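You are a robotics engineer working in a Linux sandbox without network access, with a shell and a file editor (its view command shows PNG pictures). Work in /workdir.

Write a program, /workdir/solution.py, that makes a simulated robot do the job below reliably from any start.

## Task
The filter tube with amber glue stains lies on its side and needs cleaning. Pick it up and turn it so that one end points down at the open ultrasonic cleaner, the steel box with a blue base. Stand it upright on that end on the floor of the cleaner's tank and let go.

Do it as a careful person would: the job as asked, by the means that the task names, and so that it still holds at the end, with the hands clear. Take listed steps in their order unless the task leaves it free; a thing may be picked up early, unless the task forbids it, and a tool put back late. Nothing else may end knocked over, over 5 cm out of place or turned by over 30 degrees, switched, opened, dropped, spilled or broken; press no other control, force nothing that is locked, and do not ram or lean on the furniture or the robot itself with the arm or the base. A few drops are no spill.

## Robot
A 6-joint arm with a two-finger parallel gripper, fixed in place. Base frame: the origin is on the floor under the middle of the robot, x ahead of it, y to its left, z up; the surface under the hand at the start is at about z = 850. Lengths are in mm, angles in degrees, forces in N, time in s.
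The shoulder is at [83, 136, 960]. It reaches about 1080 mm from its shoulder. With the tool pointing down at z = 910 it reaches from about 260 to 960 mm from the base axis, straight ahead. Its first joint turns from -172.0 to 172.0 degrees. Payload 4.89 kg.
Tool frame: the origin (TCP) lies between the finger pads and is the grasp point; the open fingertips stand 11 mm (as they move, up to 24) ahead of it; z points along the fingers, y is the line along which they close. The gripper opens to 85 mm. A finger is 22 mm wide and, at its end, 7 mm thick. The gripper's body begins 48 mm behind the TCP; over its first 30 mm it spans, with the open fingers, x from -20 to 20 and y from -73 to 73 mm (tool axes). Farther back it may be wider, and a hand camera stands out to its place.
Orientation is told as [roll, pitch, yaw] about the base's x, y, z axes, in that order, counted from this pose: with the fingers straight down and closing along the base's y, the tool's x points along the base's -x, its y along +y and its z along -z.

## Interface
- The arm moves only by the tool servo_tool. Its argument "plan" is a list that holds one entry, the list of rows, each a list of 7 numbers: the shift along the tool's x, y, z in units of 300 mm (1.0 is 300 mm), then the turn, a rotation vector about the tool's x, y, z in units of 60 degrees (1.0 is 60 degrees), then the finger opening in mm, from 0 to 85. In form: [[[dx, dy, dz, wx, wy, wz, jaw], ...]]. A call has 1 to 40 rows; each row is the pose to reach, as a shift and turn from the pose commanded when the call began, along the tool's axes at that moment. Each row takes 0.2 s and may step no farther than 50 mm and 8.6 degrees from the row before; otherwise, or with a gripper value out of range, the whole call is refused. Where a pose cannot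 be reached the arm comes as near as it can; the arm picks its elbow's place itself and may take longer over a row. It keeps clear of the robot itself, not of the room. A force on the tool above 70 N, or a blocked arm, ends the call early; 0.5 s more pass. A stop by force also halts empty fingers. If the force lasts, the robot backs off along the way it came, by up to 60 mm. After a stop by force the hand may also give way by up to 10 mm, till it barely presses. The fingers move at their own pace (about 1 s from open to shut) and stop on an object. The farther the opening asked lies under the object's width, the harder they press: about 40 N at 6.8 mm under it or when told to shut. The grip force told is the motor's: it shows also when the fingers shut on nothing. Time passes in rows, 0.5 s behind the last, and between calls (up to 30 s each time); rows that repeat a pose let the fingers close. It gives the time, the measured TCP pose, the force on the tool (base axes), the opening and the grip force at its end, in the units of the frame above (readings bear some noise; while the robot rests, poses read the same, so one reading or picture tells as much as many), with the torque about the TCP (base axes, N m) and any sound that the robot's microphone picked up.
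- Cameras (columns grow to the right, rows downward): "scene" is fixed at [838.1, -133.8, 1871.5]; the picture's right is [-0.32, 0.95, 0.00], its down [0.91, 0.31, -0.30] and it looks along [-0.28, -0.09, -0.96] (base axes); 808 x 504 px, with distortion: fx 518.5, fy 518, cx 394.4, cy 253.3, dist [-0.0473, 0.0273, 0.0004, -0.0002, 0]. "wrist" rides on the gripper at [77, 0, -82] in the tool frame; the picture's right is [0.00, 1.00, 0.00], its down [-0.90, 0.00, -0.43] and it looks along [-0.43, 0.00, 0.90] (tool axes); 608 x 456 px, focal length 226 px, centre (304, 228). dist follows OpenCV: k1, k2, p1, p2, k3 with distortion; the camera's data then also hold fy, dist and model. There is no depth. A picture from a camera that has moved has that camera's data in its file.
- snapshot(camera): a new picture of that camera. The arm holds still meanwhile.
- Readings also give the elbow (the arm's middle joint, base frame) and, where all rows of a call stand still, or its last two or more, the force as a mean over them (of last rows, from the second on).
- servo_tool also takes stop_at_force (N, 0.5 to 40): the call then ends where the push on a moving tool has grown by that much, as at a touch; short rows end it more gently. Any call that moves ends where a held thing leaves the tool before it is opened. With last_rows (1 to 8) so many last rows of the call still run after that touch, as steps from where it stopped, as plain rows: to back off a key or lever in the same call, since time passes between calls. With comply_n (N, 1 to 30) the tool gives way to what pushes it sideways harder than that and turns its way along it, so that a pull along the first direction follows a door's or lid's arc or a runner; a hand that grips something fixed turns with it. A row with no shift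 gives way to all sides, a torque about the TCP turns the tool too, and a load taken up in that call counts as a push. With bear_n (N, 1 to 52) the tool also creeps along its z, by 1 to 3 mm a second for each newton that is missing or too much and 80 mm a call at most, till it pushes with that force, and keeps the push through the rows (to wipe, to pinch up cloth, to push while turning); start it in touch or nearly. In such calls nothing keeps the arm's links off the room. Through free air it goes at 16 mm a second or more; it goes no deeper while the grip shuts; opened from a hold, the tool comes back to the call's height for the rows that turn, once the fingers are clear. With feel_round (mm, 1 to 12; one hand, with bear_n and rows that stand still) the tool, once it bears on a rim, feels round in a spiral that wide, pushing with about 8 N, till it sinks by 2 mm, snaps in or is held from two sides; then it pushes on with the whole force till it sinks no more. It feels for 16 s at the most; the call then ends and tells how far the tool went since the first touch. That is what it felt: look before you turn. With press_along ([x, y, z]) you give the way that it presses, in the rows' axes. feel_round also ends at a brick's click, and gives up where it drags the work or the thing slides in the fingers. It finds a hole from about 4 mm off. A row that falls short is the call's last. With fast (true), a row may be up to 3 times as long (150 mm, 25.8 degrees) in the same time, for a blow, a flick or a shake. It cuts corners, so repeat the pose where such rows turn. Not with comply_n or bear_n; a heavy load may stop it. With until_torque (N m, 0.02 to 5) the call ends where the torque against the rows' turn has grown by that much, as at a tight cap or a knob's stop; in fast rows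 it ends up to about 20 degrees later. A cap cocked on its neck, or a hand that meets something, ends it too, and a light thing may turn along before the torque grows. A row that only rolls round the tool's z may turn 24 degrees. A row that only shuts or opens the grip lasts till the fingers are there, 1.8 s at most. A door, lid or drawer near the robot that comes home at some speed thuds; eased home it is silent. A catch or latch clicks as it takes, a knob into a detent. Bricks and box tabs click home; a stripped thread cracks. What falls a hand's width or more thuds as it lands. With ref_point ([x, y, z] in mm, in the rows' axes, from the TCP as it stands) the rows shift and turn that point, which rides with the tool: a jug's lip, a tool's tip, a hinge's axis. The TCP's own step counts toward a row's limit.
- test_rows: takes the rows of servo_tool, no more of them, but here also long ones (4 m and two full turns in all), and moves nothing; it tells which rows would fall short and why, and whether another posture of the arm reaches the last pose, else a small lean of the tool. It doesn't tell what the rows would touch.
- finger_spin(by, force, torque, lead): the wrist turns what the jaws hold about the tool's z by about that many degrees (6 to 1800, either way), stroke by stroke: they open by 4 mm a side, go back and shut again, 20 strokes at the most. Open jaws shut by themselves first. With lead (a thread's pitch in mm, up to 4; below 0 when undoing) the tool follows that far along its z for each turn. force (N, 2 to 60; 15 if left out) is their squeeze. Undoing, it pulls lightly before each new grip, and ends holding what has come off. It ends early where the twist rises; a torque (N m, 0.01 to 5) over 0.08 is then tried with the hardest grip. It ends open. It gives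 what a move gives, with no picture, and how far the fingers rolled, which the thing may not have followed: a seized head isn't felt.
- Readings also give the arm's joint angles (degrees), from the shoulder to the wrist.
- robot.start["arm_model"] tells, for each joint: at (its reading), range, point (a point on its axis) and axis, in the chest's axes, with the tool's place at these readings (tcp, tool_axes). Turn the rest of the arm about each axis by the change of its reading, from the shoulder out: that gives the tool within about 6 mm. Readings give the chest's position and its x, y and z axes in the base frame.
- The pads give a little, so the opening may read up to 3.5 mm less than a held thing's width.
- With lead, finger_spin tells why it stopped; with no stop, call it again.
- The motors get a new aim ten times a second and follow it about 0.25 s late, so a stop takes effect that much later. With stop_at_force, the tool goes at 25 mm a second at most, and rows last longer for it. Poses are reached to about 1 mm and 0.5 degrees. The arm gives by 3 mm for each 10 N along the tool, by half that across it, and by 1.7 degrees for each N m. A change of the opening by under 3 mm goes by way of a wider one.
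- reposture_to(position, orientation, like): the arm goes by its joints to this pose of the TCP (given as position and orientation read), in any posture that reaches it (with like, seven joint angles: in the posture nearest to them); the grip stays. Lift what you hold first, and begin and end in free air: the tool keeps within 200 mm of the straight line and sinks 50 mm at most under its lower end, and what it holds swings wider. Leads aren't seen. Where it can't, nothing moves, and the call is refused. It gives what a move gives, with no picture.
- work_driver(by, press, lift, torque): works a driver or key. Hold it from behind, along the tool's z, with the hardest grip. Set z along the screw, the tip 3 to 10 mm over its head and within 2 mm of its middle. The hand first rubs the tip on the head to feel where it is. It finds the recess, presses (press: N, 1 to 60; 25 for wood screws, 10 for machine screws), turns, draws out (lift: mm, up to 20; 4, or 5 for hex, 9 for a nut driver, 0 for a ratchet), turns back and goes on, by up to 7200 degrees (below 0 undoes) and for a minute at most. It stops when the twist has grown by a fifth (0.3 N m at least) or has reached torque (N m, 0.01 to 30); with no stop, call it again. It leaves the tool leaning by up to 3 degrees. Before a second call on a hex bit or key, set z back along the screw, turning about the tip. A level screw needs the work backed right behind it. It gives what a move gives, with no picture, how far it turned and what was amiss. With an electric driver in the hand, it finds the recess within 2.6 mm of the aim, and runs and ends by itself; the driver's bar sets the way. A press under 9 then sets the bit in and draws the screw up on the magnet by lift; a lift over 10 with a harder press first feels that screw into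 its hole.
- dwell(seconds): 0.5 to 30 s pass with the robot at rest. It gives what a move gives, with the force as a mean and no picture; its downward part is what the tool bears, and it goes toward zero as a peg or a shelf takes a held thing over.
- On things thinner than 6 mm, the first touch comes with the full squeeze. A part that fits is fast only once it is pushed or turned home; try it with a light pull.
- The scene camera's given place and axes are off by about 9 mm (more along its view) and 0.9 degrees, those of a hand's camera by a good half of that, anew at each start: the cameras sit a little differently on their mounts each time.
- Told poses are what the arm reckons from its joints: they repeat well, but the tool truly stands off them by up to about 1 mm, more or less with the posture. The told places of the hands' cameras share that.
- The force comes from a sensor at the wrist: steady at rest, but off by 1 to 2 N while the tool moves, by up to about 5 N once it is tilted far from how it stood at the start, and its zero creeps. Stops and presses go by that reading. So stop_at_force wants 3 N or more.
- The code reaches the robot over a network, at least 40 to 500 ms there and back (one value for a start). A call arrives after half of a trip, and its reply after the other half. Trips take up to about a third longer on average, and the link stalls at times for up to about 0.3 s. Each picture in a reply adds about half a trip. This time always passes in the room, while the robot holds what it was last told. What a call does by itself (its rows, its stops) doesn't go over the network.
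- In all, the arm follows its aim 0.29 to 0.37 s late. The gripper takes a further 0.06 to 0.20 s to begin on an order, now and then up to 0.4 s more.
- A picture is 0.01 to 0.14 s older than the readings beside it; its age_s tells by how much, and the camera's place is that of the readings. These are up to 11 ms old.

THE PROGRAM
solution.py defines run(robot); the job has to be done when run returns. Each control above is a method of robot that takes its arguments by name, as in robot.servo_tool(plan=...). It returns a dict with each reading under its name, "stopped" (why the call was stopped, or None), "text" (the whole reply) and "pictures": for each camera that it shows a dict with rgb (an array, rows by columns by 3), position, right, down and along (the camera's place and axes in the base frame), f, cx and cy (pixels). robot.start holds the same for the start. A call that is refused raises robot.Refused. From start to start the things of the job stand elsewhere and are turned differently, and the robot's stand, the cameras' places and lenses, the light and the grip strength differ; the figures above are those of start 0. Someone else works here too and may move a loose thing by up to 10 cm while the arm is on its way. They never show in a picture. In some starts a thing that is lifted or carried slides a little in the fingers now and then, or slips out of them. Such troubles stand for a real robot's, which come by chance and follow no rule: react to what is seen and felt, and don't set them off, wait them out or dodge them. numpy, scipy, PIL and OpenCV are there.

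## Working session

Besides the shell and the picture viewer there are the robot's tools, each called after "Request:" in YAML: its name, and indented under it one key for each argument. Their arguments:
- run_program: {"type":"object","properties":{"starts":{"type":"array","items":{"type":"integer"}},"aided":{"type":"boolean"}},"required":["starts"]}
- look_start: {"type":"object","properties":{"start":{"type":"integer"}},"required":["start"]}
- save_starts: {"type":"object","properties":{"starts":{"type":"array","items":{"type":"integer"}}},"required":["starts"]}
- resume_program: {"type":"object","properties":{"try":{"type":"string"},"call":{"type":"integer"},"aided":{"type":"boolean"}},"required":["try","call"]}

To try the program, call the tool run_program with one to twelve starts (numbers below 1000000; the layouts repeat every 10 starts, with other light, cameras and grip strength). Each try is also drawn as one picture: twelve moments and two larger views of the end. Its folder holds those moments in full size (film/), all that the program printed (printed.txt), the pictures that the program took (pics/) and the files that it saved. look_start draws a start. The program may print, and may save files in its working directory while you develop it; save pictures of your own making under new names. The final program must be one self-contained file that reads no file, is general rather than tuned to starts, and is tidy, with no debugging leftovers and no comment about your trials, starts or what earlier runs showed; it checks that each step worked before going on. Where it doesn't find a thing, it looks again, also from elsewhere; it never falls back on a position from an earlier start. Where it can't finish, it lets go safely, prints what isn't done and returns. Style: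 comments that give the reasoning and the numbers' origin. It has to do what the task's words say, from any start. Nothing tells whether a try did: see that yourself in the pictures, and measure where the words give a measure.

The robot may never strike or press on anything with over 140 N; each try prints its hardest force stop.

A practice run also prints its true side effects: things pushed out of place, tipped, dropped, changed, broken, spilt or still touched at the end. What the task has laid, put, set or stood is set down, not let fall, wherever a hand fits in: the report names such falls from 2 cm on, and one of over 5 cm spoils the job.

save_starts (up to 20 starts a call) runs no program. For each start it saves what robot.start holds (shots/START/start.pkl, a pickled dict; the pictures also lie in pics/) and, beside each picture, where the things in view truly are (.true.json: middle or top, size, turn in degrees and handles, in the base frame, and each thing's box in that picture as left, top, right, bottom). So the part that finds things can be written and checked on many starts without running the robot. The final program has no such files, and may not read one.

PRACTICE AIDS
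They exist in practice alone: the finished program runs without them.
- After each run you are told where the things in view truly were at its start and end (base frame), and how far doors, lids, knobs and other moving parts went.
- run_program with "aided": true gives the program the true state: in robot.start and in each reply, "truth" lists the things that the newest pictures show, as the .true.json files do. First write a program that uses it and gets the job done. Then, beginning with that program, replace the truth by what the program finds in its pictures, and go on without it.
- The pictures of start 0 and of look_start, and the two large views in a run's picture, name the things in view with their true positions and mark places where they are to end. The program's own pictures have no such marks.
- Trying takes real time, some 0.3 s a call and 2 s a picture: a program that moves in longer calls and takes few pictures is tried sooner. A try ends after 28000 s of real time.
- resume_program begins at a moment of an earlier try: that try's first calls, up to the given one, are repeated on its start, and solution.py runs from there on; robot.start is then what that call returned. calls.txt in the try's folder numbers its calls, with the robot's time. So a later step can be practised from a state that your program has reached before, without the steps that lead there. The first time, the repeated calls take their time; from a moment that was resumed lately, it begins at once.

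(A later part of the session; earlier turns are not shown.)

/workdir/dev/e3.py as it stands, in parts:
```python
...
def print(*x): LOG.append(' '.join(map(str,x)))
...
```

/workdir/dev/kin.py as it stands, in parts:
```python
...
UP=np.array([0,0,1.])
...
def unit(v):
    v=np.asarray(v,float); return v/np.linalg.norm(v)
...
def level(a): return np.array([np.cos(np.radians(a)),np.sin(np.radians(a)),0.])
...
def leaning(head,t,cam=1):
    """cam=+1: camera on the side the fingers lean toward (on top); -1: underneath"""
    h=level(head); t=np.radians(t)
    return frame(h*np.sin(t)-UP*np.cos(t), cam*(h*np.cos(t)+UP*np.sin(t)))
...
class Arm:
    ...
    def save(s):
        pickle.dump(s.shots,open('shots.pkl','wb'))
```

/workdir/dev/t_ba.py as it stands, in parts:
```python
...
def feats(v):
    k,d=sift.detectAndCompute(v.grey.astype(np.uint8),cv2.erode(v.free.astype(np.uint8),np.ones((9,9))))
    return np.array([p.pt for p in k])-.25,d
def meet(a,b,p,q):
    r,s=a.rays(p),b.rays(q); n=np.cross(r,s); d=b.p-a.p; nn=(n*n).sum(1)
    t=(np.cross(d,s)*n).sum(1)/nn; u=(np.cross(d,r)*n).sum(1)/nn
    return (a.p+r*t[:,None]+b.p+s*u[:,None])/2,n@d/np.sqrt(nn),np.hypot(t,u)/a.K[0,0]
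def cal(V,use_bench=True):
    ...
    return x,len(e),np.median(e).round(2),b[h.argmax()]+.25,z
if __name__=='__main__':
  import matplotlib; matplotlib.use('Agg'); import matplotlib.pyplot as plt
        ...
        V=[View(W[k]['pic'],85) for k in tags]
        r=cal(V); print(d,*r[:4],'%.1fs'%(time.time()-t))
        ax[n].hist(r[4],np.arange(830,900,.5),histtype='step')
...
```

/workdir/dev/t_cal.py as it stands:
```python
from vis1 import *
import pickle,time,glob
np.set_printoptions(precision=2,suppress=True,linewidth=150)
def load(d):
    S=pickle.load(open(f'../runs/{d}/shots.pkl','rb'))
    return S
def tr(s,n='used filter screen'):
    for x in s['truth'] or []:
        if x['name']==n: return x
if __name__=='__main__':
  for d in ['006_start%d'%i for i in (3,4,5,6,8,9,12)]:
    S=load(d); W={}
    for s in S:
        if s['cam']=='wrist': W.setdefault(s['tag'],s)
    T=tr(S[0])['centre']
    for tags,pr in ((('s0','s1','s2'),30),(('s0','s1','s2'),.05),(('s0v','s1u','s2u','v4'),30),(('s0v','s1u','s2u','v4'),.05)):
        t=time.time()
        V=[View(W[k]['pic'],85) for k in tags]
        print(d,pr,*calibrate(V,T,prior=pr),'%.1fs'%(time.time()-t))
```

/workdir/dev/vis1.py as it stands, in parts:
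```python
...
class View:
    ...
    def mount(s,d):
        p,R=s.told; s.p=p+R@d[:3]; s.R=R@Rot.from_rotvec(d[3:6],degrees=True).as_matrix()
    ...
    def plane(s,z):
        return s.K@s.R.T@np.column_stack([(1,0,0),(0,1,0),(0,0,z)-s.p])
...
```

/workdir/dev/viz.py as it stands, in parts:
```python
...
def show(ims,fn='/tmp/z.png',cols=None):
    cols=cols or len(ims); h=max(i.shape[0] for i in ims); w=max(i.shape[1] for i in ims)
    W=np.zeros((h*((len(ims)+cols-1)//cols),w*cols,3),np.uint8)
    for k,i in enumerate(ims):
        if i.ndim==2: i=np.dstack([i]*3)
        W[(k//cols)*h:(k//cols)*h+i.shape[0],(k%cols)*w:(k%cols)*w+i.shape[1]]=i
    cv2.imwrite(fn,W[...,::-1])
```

```bash
cd /workdir/dev; sed -i '/matplotlib/d;/plt\./d;/ax\[n\]/d' t_ba.py; sed -i "s/r=cal(V); print(d,\*r\[:4\],/r=cal(V); print(d,*r[:4],np.histogram(r[4],np.arange(840,866,2))[0],/" t_ba.py; python t_ba.py
```

```text
006_start3 [-0.69  0.4  -5.92  0.42 -0.29  0.43] 471 0.19 855.25 [ 1  4  3 18 34 15 15 50 17  9 10  8] 0.7s
006_start3 [-1.12  0.19 -5.5   0.38 -0.23  0.29] 404 0.24 854.25 [ 2  2 10 10 26 15 22 31 14 11  5  4] 0.3s
006_start3 [-0.58  0.1  -3.25  0.45 -0.3   0.45] 272 0.2 852.25 [ 2  2 24  9  8 17 32  8  3  1  4  3] 0.4s
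006_start4 [ 1.26  3.03 -4.56 -0.05 -0.22 -0.26] 482 0.15 847.75 [ 3  8 27 72 55 23 37 21  9 10  6 12] 0.5s
006_start4 [ 1.18  2.85 -4.86 -0.1  -0.2  -0.29] 372 0.15 848.75 [ 2 10 10 35 44 23 24 13  8  7 12  4] 0.3s
006_start4 [ 1.39  3.19 -4.73 -0.06 -0.23 -0.26] 307 0.16 847.25 [ 0  3 10 66 29 12 12 11  5  4  4  2] 0.4s
006_start5 [ 2.8  -2.55 -6.65  0.39 -0.17 -0.2 ] 391 0.26 853.25 [ 2  4  2  9 18 12 25 19  8 10  9 14] 0.6s
006_start5 [ 2.84 -1.93 -6.4   0.42 -0.21 -0.1 ] 293 0.26 856.75 [ 0  2  6  3  7  4  7  7 18  6  8  2] 0.3s
006_start5 [ 3.25 -2.43 -6.33  0.42 -0.19 -0.22] 268 0.27 851.75 [ 1  2  8 14  6 18 16  6  5  7  8  3] 0.4s
006_start6 [ 0.53 -5.74  2.63 -0.19  0.66  0.01] 405 0.21 849.75 [ 1  4  8 15 55 42 21 35 18  9  6 10] 0.6s
006_start6 [ 0.54 -5.59 -0.27 -0.22  0.63  0.19] 306 0.17 851.75 [ 0  3  4  7 21 42 17 18 16  7  7  3] 0.3s
006_start6 [ 0.54 -5.02  0.76 -0.16  0.64  0.04] 249 0.18 850.75 [ 1  1  0  4 17 46 15  4 22  5  4  4] 0.4s
006_start8 [ 0.54  1.43  3.53  0.23 -0.07  0.21] 476 0.18 849.25 [ 3  1  8 19 69 40 13 29 22 17  8  8] 0.5s
006_start8 [ 0.68  1.34  3.06  0.21 -0.07  0.23] 405 0.16 849.75 [ 3  9 17 20 46 39 21 17 10 16  5  8] 0.3s
006_start8 [ 1.14  1.55  4.22  0.25 -0.1   0.2 ] 270 0.14 847.75 [ 1  2  4 37 41 12 13 30  6  3  6  2] 0.4s
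006_start9 [-0.07 -7.13 -7.06 -0.5   0.58  0.09] 354 0.3 855.75 [ 0  1  2  0 12 23 12 19 20 10  7  8] 0.6s
006_start9 [-0.11 -6.91 -6.33 -0.45  0.58  0.15] 325 0.32 855.25 [ 1  3  3  8 11 10 14 17 14 10  5  5] 0.3s
006_start9 [-0.14 -6.03 -5.87 -0.33  0.58  0.1 ] 261 0.33 854.75 [ 1  0  1  6 12 11 13 25  3  9  8  2] 0.4s
006_start12 [-0.39 -2.81 -8.18  0.88  0.24 -0.11] 462 0.23 850.75 [ 6  1  4  3 10 39 12 18 17 26 28 18] 0.6s
006_start12 [-1.62 -3.49 -2.19  0.9   0.2  -0.15] 361 0.18 845.75 [ 6 10 41 19 14 21 24 11 15 12 13  8] 0.3s
006_start12 [ 0.64 -1.81 -5.55  1.06  0.16 -0.1 ] 528 0.22 849.25 [ 1  4  7 10 37 23 17 14 18 20 25 24] 0.4s
```

```bash
cd /workdir/dev; cat > t_ba2.py <<'E'
from t_ba import *
def cal2(V,ex):
    F=[feats(v) for v in V]; P=[]
    for i in range(len(V)):
        for j in range(i):
            if np.linalg.norm(V[i].p-V[j].p)<60: continue
            m=cv2.BFMatcher().knnMatch(F[i][1],F[j][1],2)
            m=np.array([(a.queryIdx,a.trainIdx) for a,b in m if a.distance<.8*b.distance])
            p,q=F[i][0][m[:,0]],F[j][0][m[:,1]]
            X,g,s=meet(V[i],V[j],p,q); ok=(np.abs(g)<25)&(X[:,2]>800)&(X[:,2]<1100)
            P.append((V[i],V[j],p[ok],q[ok]))
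    def und(p,x):
        d=(p-(304,228)-x[8:10])/226; r2=(d*d).sum(1,keepdims=True)
        return d*(1+x[6]/100+x[7]/100*r2)*226+(304,228)
    def res(x):
        for v in V: v.mount(x)
        M=[meet(a,b,und(p,x),und(q,x)) for a,b,p,q in P]
        return [np.concatenate([m[k] for m in M]) for k in range(3)]
    x=np.zeros(10)
    for c in (5,2,.7,.5):
        def f(x):
            X,g,s=res(x); e=g/s
            return np.r_[np.sign(e)*c*np.sqrt(np.log1p((e/c)**2)),x/np.r_[6,6,6,.6,.6,.6,ex]]
        x=least_squares(f,x).x
    X,g,s=res(x); e=np.abs(g/s); z=X[e<.7,2]
    h,b=np.histogram(z,np.arange(830,900,.5)); h=np.convolve(h,[1,2,3,2,1],'same')
    return x,len(e),np.median(e).round(3),b[h.argmax()]+.25,z
for n,d in enumerate(['006_start%d'%i for i in (3,4,5,6,8,9,12)]):
    S=load(d); W={}
    for s in S:
        if s['cam']=='wrist': W.setdefault(s['tag'],s)
    for ex in ([1e-3]*4,[3,3,1e-3,1e-3],[3,3,5,5]):
        V=[View(W[k]['pic'],85) for k in ('c0','c1','s0','s1','s2','v4','s0v','s1u','s2u')]
        r=cal2(V,ex); print(d,*r[:4])
E
python t_ba2.py
```

```text
006_start3 [-0.79  0.5  -6.33  0.41 -0.29  0.43 -0.   -0.   -0.   -0.  ] 1514 0.21 855.75
006_start3 [-0.85  0.6  -7.48  0.42 -0.28  0.42 -0.19 -0.08 -0.    0.  ] 1514 0.217 855.75
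006_start3 [-1.16  1.06 -7.73  0.4  -0.31  0.42 -0.3  -0.08 -0.26  0.34] 1514 0.211 855.25
006_start4 [ 1.21  3.04 -5.18 -0.08 -0.22 -0.26 -0.   -0.   -0.   -0.  ] 1413 0.165 848.25
006_start4 [ 1.16  3.17 -6.14 -0.07 -0.21 -0.27 -0.17 -0.01 -0.   -0.  ] 1413 0.163 848.25
006_start4 [ 0.84  3.14 -6.08 -0.06 -0.22 -0.27 -0.16 -0.   -0.22 -0.08] 1413 0.159 848.25
006_start5 [ 2.97 -2.4  -7.36  0.39 -0.19 -0.21  0.    0.   -0.    0.  ] 1270 0.257 853.75
006_start5 [ 3.   -2.49 -6.16  0.38 -0.19 -0.2   0.22  0.08 -0.   -0.  ] 1270 0.259 853.25
006_start5 [ 2.32 -2.56 -6.11  0.42 -0.21 -0.21  0.25  0.07 -0.5  -0.24] 1270 0.26 854.25
006_start6 [ 0.44 -5.89  1.07 -0.24  0.66  0.02 -0.    0.   -0.   -0.  ] 1174 0.207 850.75
006_start6 [ 0.39 -5.77  0.28 -0.23  0.67  0.02 -0.18  0.02 -0.   -0.  ] 1174 0.21 851.25
006_start6 [-0.63 -6.01  0.33 -0.17  0.64  0.01 -0.1   0.   -0.72 -0.43] 1174 0.201 850.75
006_start8 [ 0.67  1.55  3.39  0.24 -0.08  0.21 -0.    0.   -0.   -0.  ] 1459 0.172 849.25
006_start8 [ 0.6   1.74  1.9   0.25 -0.07  0.2  -0.29 -0.01 -0.   -0.  ] 1459 0.175 849.25
006_start8 [ 0.06  1.61  1.98  0.27 -0.09  0.2  -0.24 -0.01 -0.4  -0.2 ] 1459 0.174 849.75
006_start9 [-0.15 -7.01 -7.4  -0.48  0.59  0.1  -0.    0.   -0.   -0.  ] 1189 0.306 856.25
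006_start9 [-0.1  -6.97 -9.01 -0.48  0.58  0.1  -0.42  0.08 -0.   -0.  ] 1189 0.306 855.75
006_start9 [-0.77 -6.92 -8.98 -0.44  0.55  0.09 -0.39  0.06 -0.5  -0.16] 1189 0.298 856.25
006_start12 [-0.13 -3.26 -8.2   0.82  0.23 -0.12 -0.   -0.    0.   -0.  ] 1876 0.21 850.75
006_start12 [-0.19 -2.72 -8.55  0.92  0.22 -0.12 -0.36 -0.08  0.   -0.  ] 1876 0.207 856.75
006_start12 [ 0.02 -3.29 -9.2   0.98  0.21 -0.12 -0.28 -0.08  0.08 -0.65] 1876 0.21 851.25
```

```bash
cd /workdir/dev
cat > data.py <<'E'
from t_ba import *
from viz import show
import os
RUNS=['006_start%d'%i for i in (3,4,5,6,8,9,12)]+['005_start0','005_start1','005_start2','004_start7']
def get(d):
    S=load(d); W={}
    for s in S:
        k=s['cam'][0]+':'+s['tag']
        while k in W: k+='+'
        W[k]=s
    fn=f'/tmp/cal_{d}.npy'
    if not os.path.exists(fn):
        tags=[k for k in W if k[0]=='w' and k[2:] in('start','c0','c1','s0','s1','s2','v4','s0v','s1u','s2u','v1','v2','v3','v3b')]
        np.save(fn,cal([View(W[k]['pic'],85) for k in tags])[0])
    x=np.load(fn)
    for k,s in W.items():
        s['v']=View(s['pic'],s['last']['width'] if k[0]=='w' else None)
        if k[0]=='w': s['v'].mount(x)
    return W,x
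E
cat > t1.py <<'E'
from data import *
from kin import level
ims=[]
for d in RUNS[:10]:
    W,x=get(d); print(d,x,list(W) if d[2]!='6' else '')
    c=[tr(s,'ultrasonic cleaner') for s in W.values() if tr(s,'ultrasonic cleaner')][0]
    for k in ('s:start','w:c0','w:c1','w:over'):
        if k not in W: ims.append(np.zeros((10,10,3),np.uint8)); continue
        v=W[k]['v']; X,Y=np.meshgrid(np.arange(-115,115,1.),np.arange(-115,115,1.))
        P=np.array([*c['centre'][:2],1044])+X[...,None]*level(c['yaw'])-Y[...,None]*level(c['yaw']+90)
        uv=v.pix(P).astype(np.float32); im=cv2.remap(v.rgb,uv[...,0],uv[...,1],cv2.INTER_CUBIC)
        for a in (-95,95):
            for b in (-85,85): cv2.circle(im,(115+a,115+b),2,(255,0,0),-1)
        ims.append(im)
show(ims,cols=8)
E
python t1.py
```

```text
006_start3 [-0.77  0.24 -6.75  0.38 -0.29  0.44] 
006_start4 [ 1.22  3.08 -5.27 -0.07 -0.22 -0.26] 
006_start5 [ 3.03 -2.45 -7.26  0.39 -0.19 -0.22] 
006_start6 [ 0.48 -5.89  1.18 -0.23  0.66  0.02] 
006_start8 [ 0.64  1.49  3.27  0.23 -0.08  0.21] 
006_start9 [-0.17 -6.97 -7.44 -0.48  0.59  0.09] 
006_start12 [-0.35 -2.91 -7.28  0.88  0.24 -0.1 ] 
005_start0 [ 0.88  0.13  4.13 -0.11  0.19  0.4 ] ['s:start', 'w:start', 'w:c0', 'w:c1', 's:c1', 'w:v1', 'w:v2', 'w:v3', 'w:v3b', 'w:v4', 'w:v5', 'w:at', 'w:gripped', 'w:lifted', 'w:lifted+', 'w:over', 's:over', 'w:in', 's:down', 'w:back', 'w:back2', 'w:check', 's:end']
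005_start1 [-0.66 -3.84 -2.16 -0.19 -0.11  0.11] ['s:start', 'w:start', 'w:c0', 'w:c1', 's:c1', 'w:v1', 'w:v2', 'w:v3', 'w:v3b', 'w:v4', 'w:v5', 'w:at', 'w:gripped', 'w:lifted', 'w:lifted+', 'w:over', 's:over', 'w:in', 's:down', 'w:back', 'w:back2', 'w:check', 's:end']
005_start2 [-2.99 -2.56 -0.26 -0.81  0.13  0.23] ['s:start', 'w:start', 'w:c0', 'w:c1', 's:c1', 'w:v1', 'w:v2', 'w:v3', 'w:v3b', 'w:v4', 'w:v5', 'w:at', 'w:gripped', 'w:lifted', 'w:lifted+', 'w:over', 's:over', 'w:in', 's:down', 'w:back', 'w:back2', 'w:check', 's:end']
```

View /tmp/z.png

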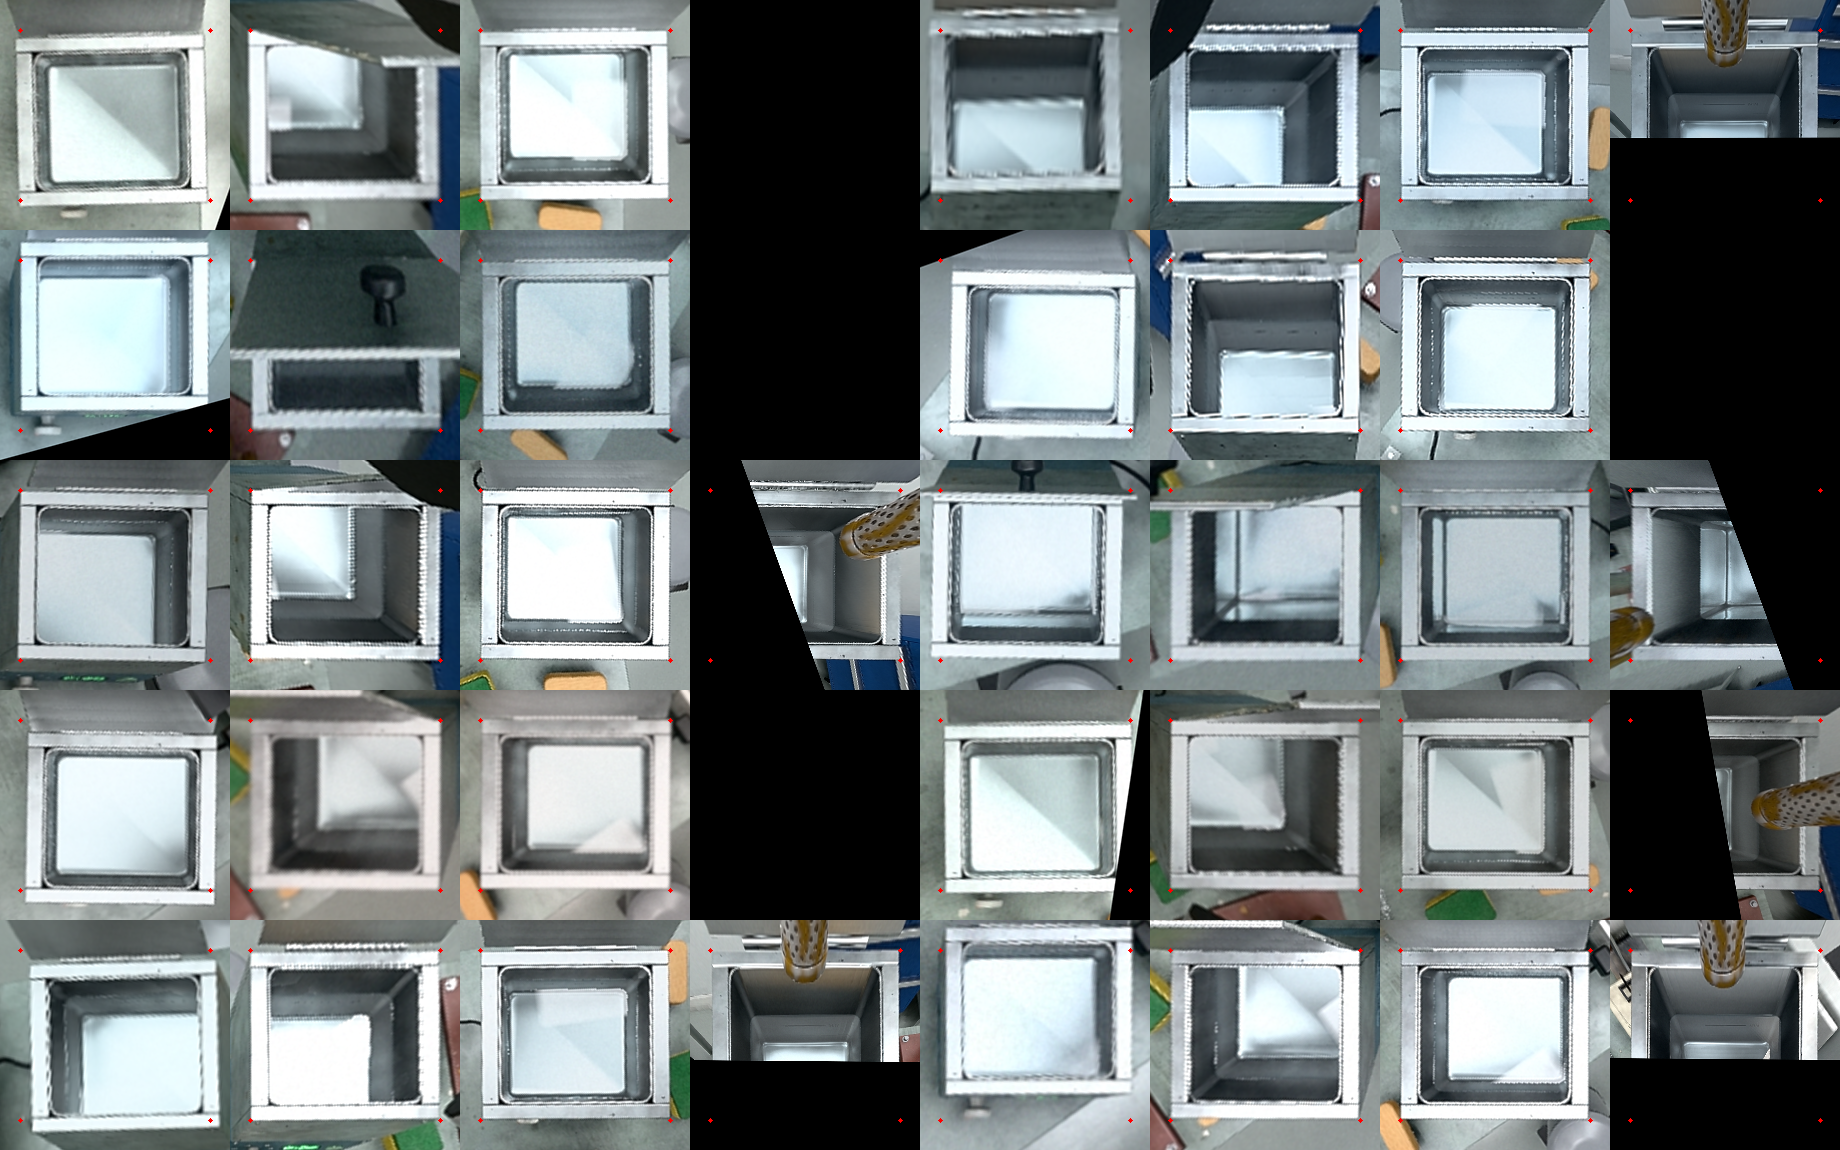

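```bash
cd /workdir/dev; cat > t2.py <<'E'
from data import *
from kin import level
def stereo(ref,others,lo=838,hi=1230,win=5):
    base=max(np.linalg.norm(o.p-ref.p) for o in others); f=ref.K[0,0]
    hi=min(hi,ref.p[2]-110)
    inv=np.arange(1/(ref.p[2]-lo),1/(ref.p[2]-hi),.6/(f*base)); zs=ref.p[2]-1/inv
    mean=lambda a:cv2.blur(a,(win,win))
    prep=lambda v:cv2.GaussianBlur(np.sqrt(v.grey)*16,(0,0),.7)
    g=prep(ref); m=mean(g); var=mean(g*g)-m*m
    C=np.zeros((len(zs),ref.h,ref.w),np.float32)
    for o in others:
        go=prep(o); fr=cv2.erode(o.free.astype(np.uint8),np.ones((win+2,)*2),borderValue=0)
        for k,z in enumerate(zs):
            H=o.plane(z)@np.linalg.inv(ref.plane(z))
            w=cv2.warpPerspective(go,H,(ref.w,ref.h),flags=cv2.INTER_LINEAR|cv2.WARP_INVERSE_MAP)
            ok=cv2.warpPerspective(fr,H,(ref.w,ref.h),flags=cv2.INTER_NEAREST|cv2.WARP_INVERSE_MAP)
            mw=mean(w); vw=mean(w*w)-mw*mw
            C[k]+=ok*2*(mean(w*g)-mw*m)/(var+vw+4)/len(others)
    for c in C: c[:]=cv2.blur(c,(3,3))
    k=C.argmax(0); kk=np.clip(k,1,len(zs)-2); at=lambda i:np.take_along_axis(C,i[None],0)[0]
    a,b,c=at(kk-1),at(kk),at(kk+1)
    sub=kk+np.clip((c-a)/(2*(2*b-a-c)+1e-6),-1,1)
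    for d in range(-3,4): np.put_along_axis(C,np.clip(k+d,0,len(zs)-1)[None],-1,0)
    good=(k==kk)&(b>.7)&(b-C.max(0)>.12)&ref.free
    D=np.where(good,sub*16,-999).astype(np.int16); cv2.filterSpeckles(D,-999,40,12); good=D>-999
    z=ref.p[2]-1/(inv[0]+sub*(inv[1]-inv[0]))
    y,x=np.nonzero(good)
    return ref.hit(np.column_stack([x,y]),z[good]),np.where(good,z,np.nan)
def colour(z,lo=840,hi=1100):
    t=np.clip((np.nan_to_num(z,nan=0)-lo)/(hi-lo),0,1)**.5
    im=cv2.applyColorMap((t*255).astype(np.uint8),cv2.COLORMAP_TURBO)[...,::-1].copy(); im[np.isnan(z)]=0
    return im
if __name__=='__main__':
  ims=[]
  for d in ['006_start4','006_start5','006_start9']:
    W,x=get(d)
    for s in ('s0','s1','s2'):
        t=time.time(); P,z=stereo(W['w:'+s]['v'],[W['w:'+s+'v']['v'],W['w:'+s+'u']['v']]); print(d,s,len(P),time.time()-t)
        ims.append(colour(z))
  show(ims,cols=3)
E
python t2.py
```

```text
006_start4 s0 42872 1.0113465785980225
006_start4 s1 36438 0.7030508518218994
006_start4 s2 48873 0.6577956676483154
006_start5 s0 37651 0.7395384311676025
006_start5 s1 31245 0.6617391109466553
006_start5 s2 38848 0.6357378959655762
006_start9 s0 38414 0.7348570823669434
006_start9 s1 30400 0.6735577583312988
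006_start9 s2 39189 0.6488921642303467
```

View /tmp/z.png

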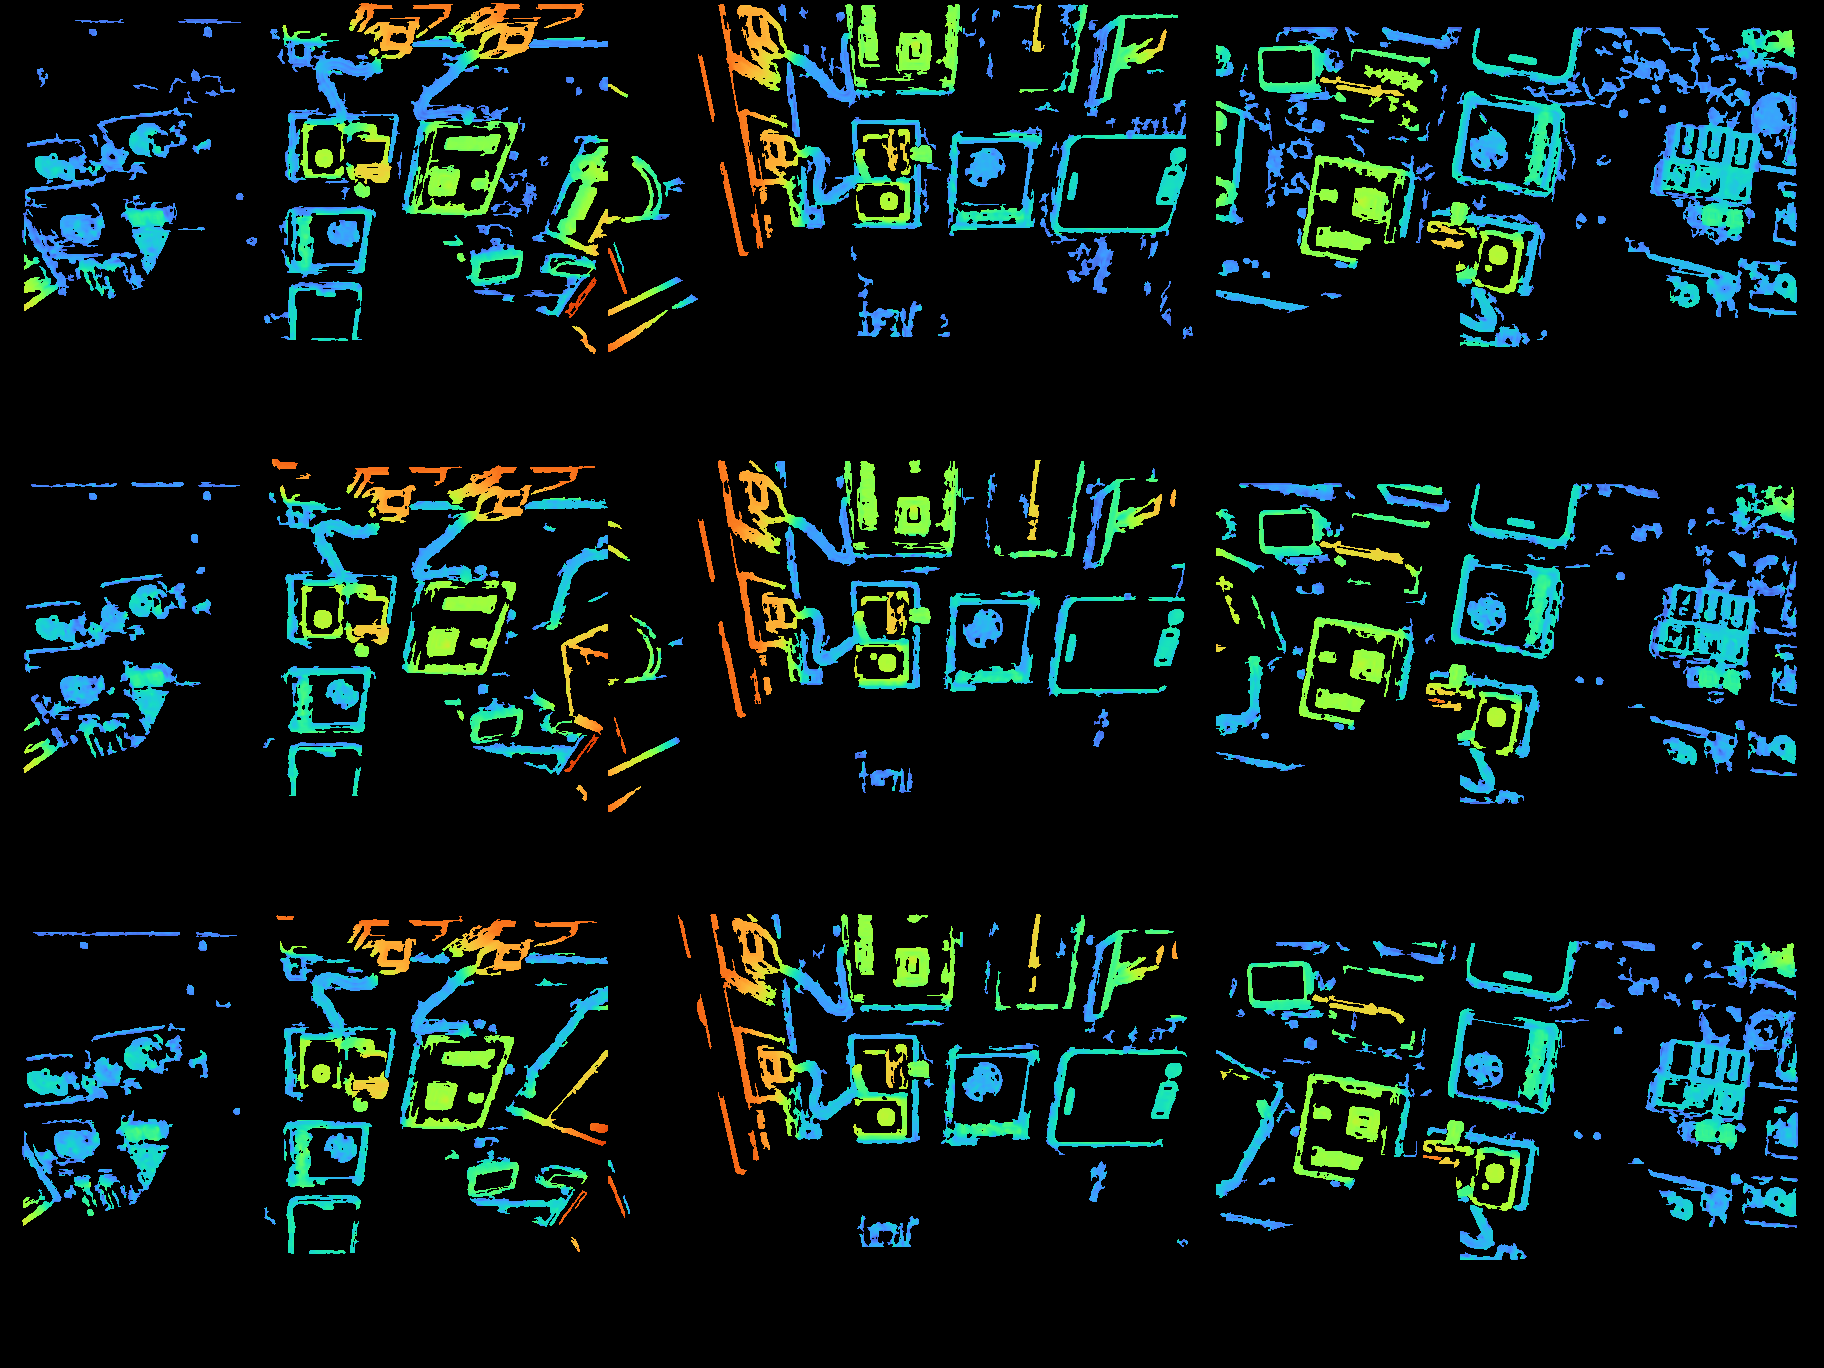

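```bash
cd /workdir/dev; python - <<'E'
s=open('t2.py').read()
s=s.replace("    z=ref.p[2]-1/(inv[0]","    e=cv2.magnitude(cv2.Sobel(g,-1,1,0),cv2.Sobel(g,-1,0,1)); good&=e>.75*cv2.dilate(e,np.ones((7,7)))\n    z=ref.p[2]-1/(inv[0]")
open('t2.py','w').write(s)
E
cat > t3.py <<'E'
from t2 import *
ims=[]
for d in ['006_start4','006_start5','006_start9','006_start12','006_start6','006_start8']:
    W,x=get(d); t=tr(W['s:start']); T=np.array(t['centre']); h=t['yaw']-90
    if level(h)@T<0: h+=180
    u,v=level(h),level(h+90); Ps=[]
    for s in ('s0','s1','s2'):
        if d.endswith('12') and s!='s2': continue
        P,z=stereo(W['w:'+s]['v'],[W['w:'+s+'v']['v'],W['w:'+s+'u']['v']]); L=np.column_stack([(P-T)@u,(P-T)@v,P[:,2]]); Ps.append(L)
        def q(a,b,c,e):
            m=(L[:,0]>a)&(L[:,0]<b)&(L[:,1]>c)&(L[:,1]<e); return np.round(np.percentile(L[m,2],[10,50,90])) if m.sum() else None
        m=(abs(L[:,0])<50)&(L[:,1]<-18)&(L[:,1]>-40)&(L[:,2]>860)
        print(d,s,len(P),'rim',q(-50,50,-32,-22),np.percentile(L[m,1],[10,50,90]).round(1) if m.sum() else 0,'tube',q(-50,50,-5,5),'counter',q(-230,-140,-10,50),'panel',L[(L[:,0]<-290)&(L[:,2]>990)].mean(0).round() if ((L[:,0]<-290)&(L[:,2]>990)).any() else 0)
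    L=np.vstack(Ps); L=L[np.argsort(L[:,2])]; Z=np.full((600,600),np.nan)
    i=((L[:,0]+400)*1).astype(int); j=((300-L[:,1])*1).astype(int); ok=(i>=0)&(i<599)&(j>=0)&(j<599)
    for a in (0,1):
        for b in (0,1): Z[j[ok]+a,i[ok]+b]=L[ok,2]
    im=colour(Z); cv2.rectangle(im,(343,286),(457,314),(255,255,255),1); ims.append(im)
show(ims,cols=3)
E
python t3.py
```

```text
006_start4 s0 8040 rim [855. 860. 861.] [-36.4 -25.2 -24.8] tube [875. 878. 882.] counter [895. 904. 911.] panel [-356.  265.  991.]
006_start4 s1 7909 rim [859. 860. 870.] [-25.6 -23.8 -23.2] tube [865. 872. 876.] counter [854. 902. 913.] panel [-404.   65.  996.]
006_start4 s2 9097 rim [859. 861. 865.] [-37.6 -27.3 -24.2] tube [877. 877. 879.] counter [859. 905. 913.] panel 0
006_start5 s0 7187 rim [850. 856. 863.] [-23.8 -23.6 -23.1] tube [876. 880. 882.] counter [891. 908. 914.] panel [-355.  159.  995.]
006_start5 s1 7193 rim [859. 861. 864.] [-25.9 -25.9 -22.7] tube [866. 875. 877.] counter [855. 900. 912.] panel [-387.   94.  995.]
006_start5 s2 7616 rim [859. 860. 865.] [-31.1 -23.1 -22.4] tube [874. 878. 879.] counter [857. 907. 913.] panel 0
006_start9 s0 7519 rim [847. 859. 863.] [-35.3 -32.7 -22.7] tube [881. 884. 888.] counter [899. 907. 914.] panel [-356.  133.  993.]
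006_start9 s1 7019 rim [857. 857. 860.] 0 tube [874. 878. 881.] counter [857. 900. 913.] panel [-392.   98.  996.]
006_start9 s2 7734 rim [863. 864. 869.] [-36.8 -23.1 -22.1] tube [876. 878. 880.] counter [855. 908. 913.] panel 0
006_start12 s2 8600 rim [863. 865. 870.] [-28.3 -25.2 -24.4] tube [879. 880. 882.] counter [858. 908. 915.] panel 0
006_start6 s0 8815 rim [853. 858. 863.] [-37.3 -35.7 -23.7] tube [876. 881. 884.] counter [895. 904. 913.] panel [-357.  220.  994.]
006_start6 s1 7612 rim [859. 859. 860.] [-23.5 -23.5 -23.5] tube [870. 874. 877.] counter [856. 904. 913.] panel [-373.  100. 1001.]
006_start6 s2 8791 rim [859. 862. 866.] [-27.  -24.  -23.2] tube [876. 878. 881.] counter [855. 908. 913.] panel 0
006_start8 s0 9535 rim [859. 862. 868.] [-37.2 -23.8 -23. ] tube [878. 879. 884.] counter [900. 908. 915.] panel [-352.  190.  991.]
006_start8 s1 7982 rim [850. 852. 861.] [-30.2 -28.1 -27.9] tube [872. 878. 880.] counter [853. 906. 913.] panel [-390.   93.  996.]
006_start8 s2 9194 rim [859. 862. 865.] [-27.2 -26.2 -23. ] tube [877. 879. 881.] counter [857. 909. 914.] panel 0
```

View /tmp/z.png

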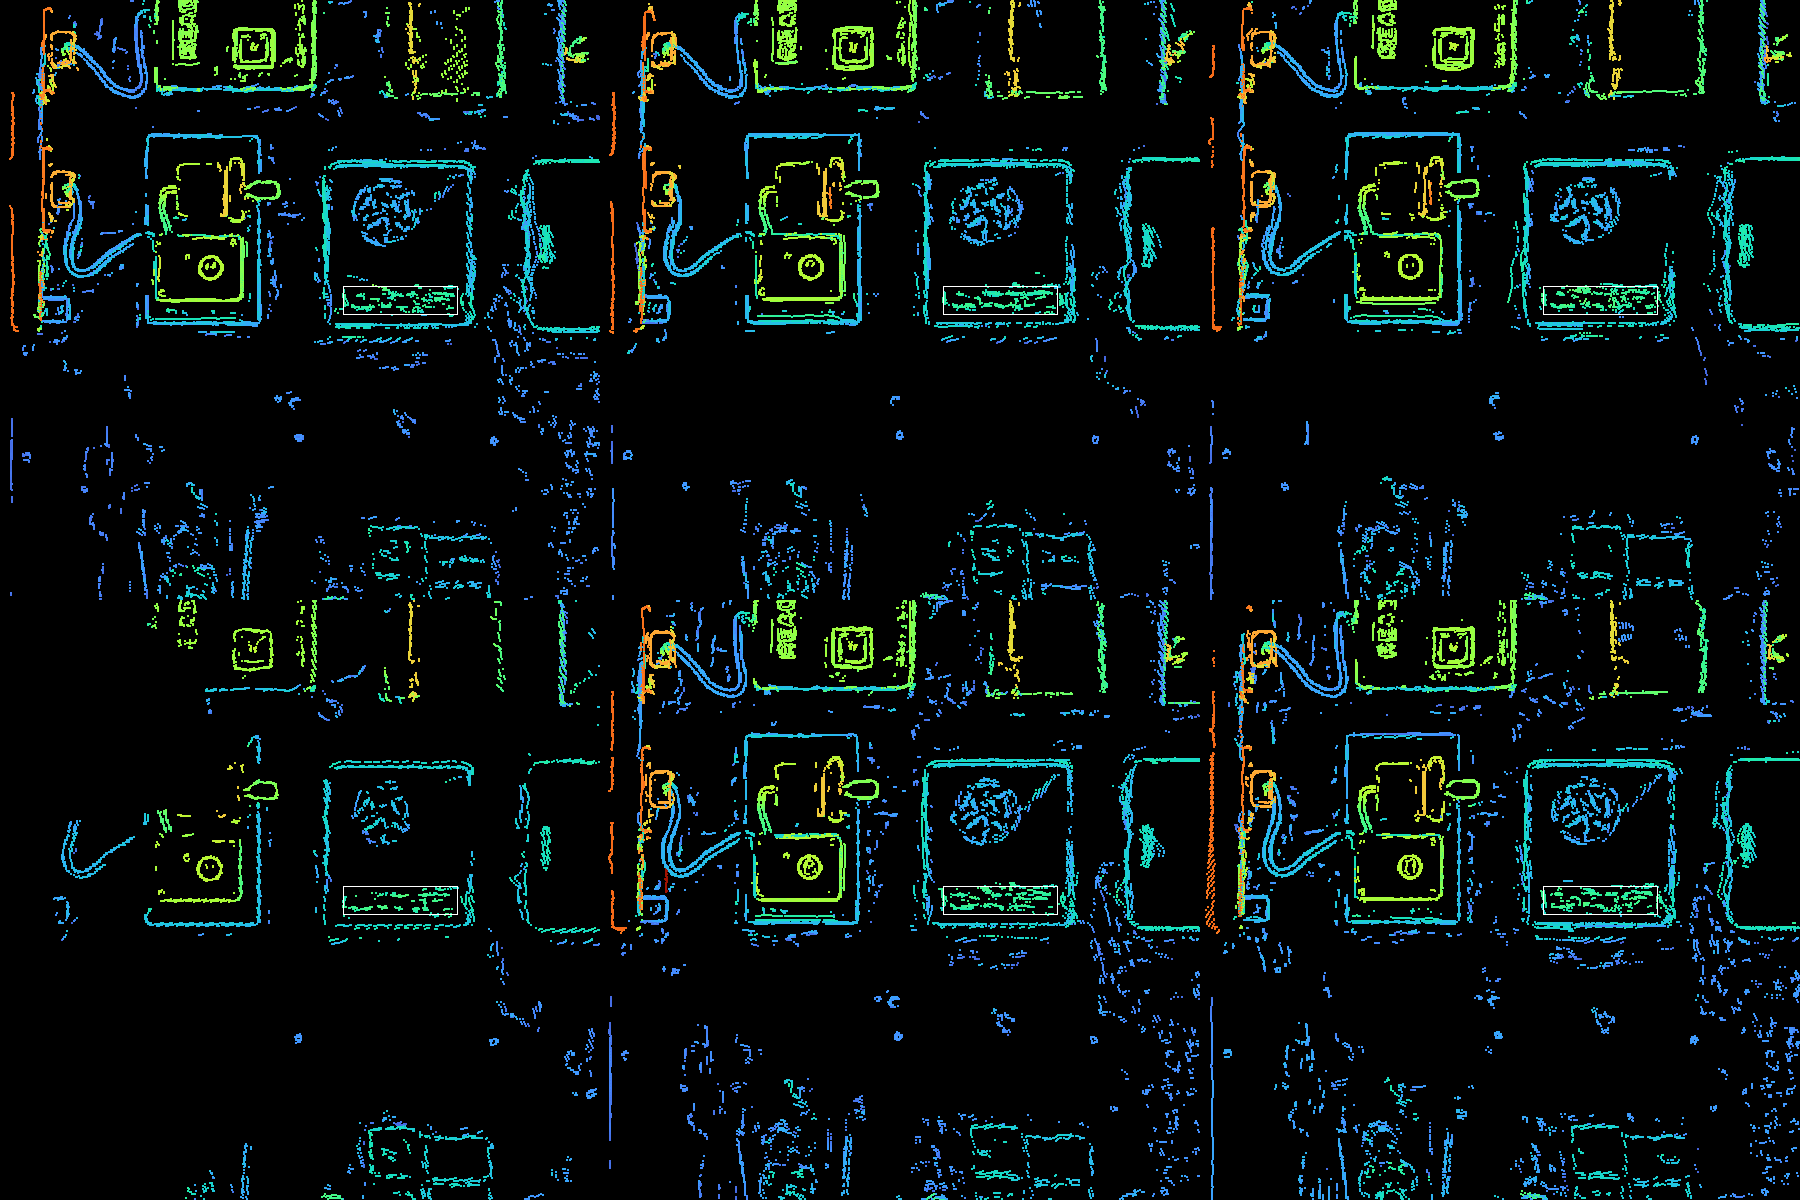

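```bash
cd /workdir/dev
cat > t4.py <<'E'
from data import *
from kin import level,unit
def axis(t):
    return level(t['yaw']-90)*np.sin(np.radians(t['tilt']))+UP*np.cos(np.radians(t['tilt']))
def amber(rgb):
    r,g,b=cv2.split(cv2.GaussianBlur(rgb.astype(np.float32),(0,0),.6))
    return np.clip((np.minimum(np.minimum(r-b,1.7*(g-b)),4*(r-g))/(r+b+30)-.08)/.22,0,1)
if __name__=='__main__':
  ims=[]
  for d,k in [('006_start4','w:s2'),('006_start5','w:s2'),('006_start4','w:v4'),('006_start5','w:v4'),('006_start9','w:v5'),('006_start3','w:v5'),('006_start8','w:gripped'),('006_start8','w:over'),('005_start1','w:over'),('006_start6','w:lost'),('006_start4','s:start'),('006_start5','s:start')]:
    W,x=get(d); v=W[k]['v']; t=tr(W[k]); c=np.array(t['centre']); a=axis(t) if 'over' not in k else UP
    n=unit(np.cross(a,v.p-c)); print(d,k,t['yaw'],t['tilt'])
    X,Y=np.meshgrid(np.arange(-37,37,.5),np.arange(-80,80,.5))*np.ones((2,1,1))
    X,Y=np.meshgrid(np.arange(-37,37,.25),np.arange(-75,75,.25))
    uv=v.pix(c+X[...,None]*n+Y[...,None]*a).astype(np.float32)
    im=cv2.remap(v.rgb,uv[...,0],uv[...,1],cv2.INTER_CUBIC)
    for p in (-14.5,14.5):
        for q in (-57,0,57): cv2.circle(im,(int((p+37)*4),int((q+75)*4)),2,(255,0,0),-1)
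    am=cv2.remap(amber(v.rgb),uv[...,0],uv[...,1],cv2.INTER_LINEAR)[::4,::4]
    im[:150,:74]=(am*255)[...,None]
    ims.append(im)
  show(ims,cols=6)
E
python t4.py
```

```text
006_start4 w:s2 45.0 90
006_start5 w:s2 45.0 90
006_start4 w:v4 45.0 90
006_start5 w:v4 45.0 90
006_start9 w:v5 -5.0 90
006_start3 w:v5 -150.0 90
006_start8 w:gripped 90.0 90
006_start8 w:over -1.0 0
005_start1 w:over -65.0 0
006_start6 w:lost -36.0 74
006_start4 s:start 45.0 90
006_start5 s:start 45.0 90
```

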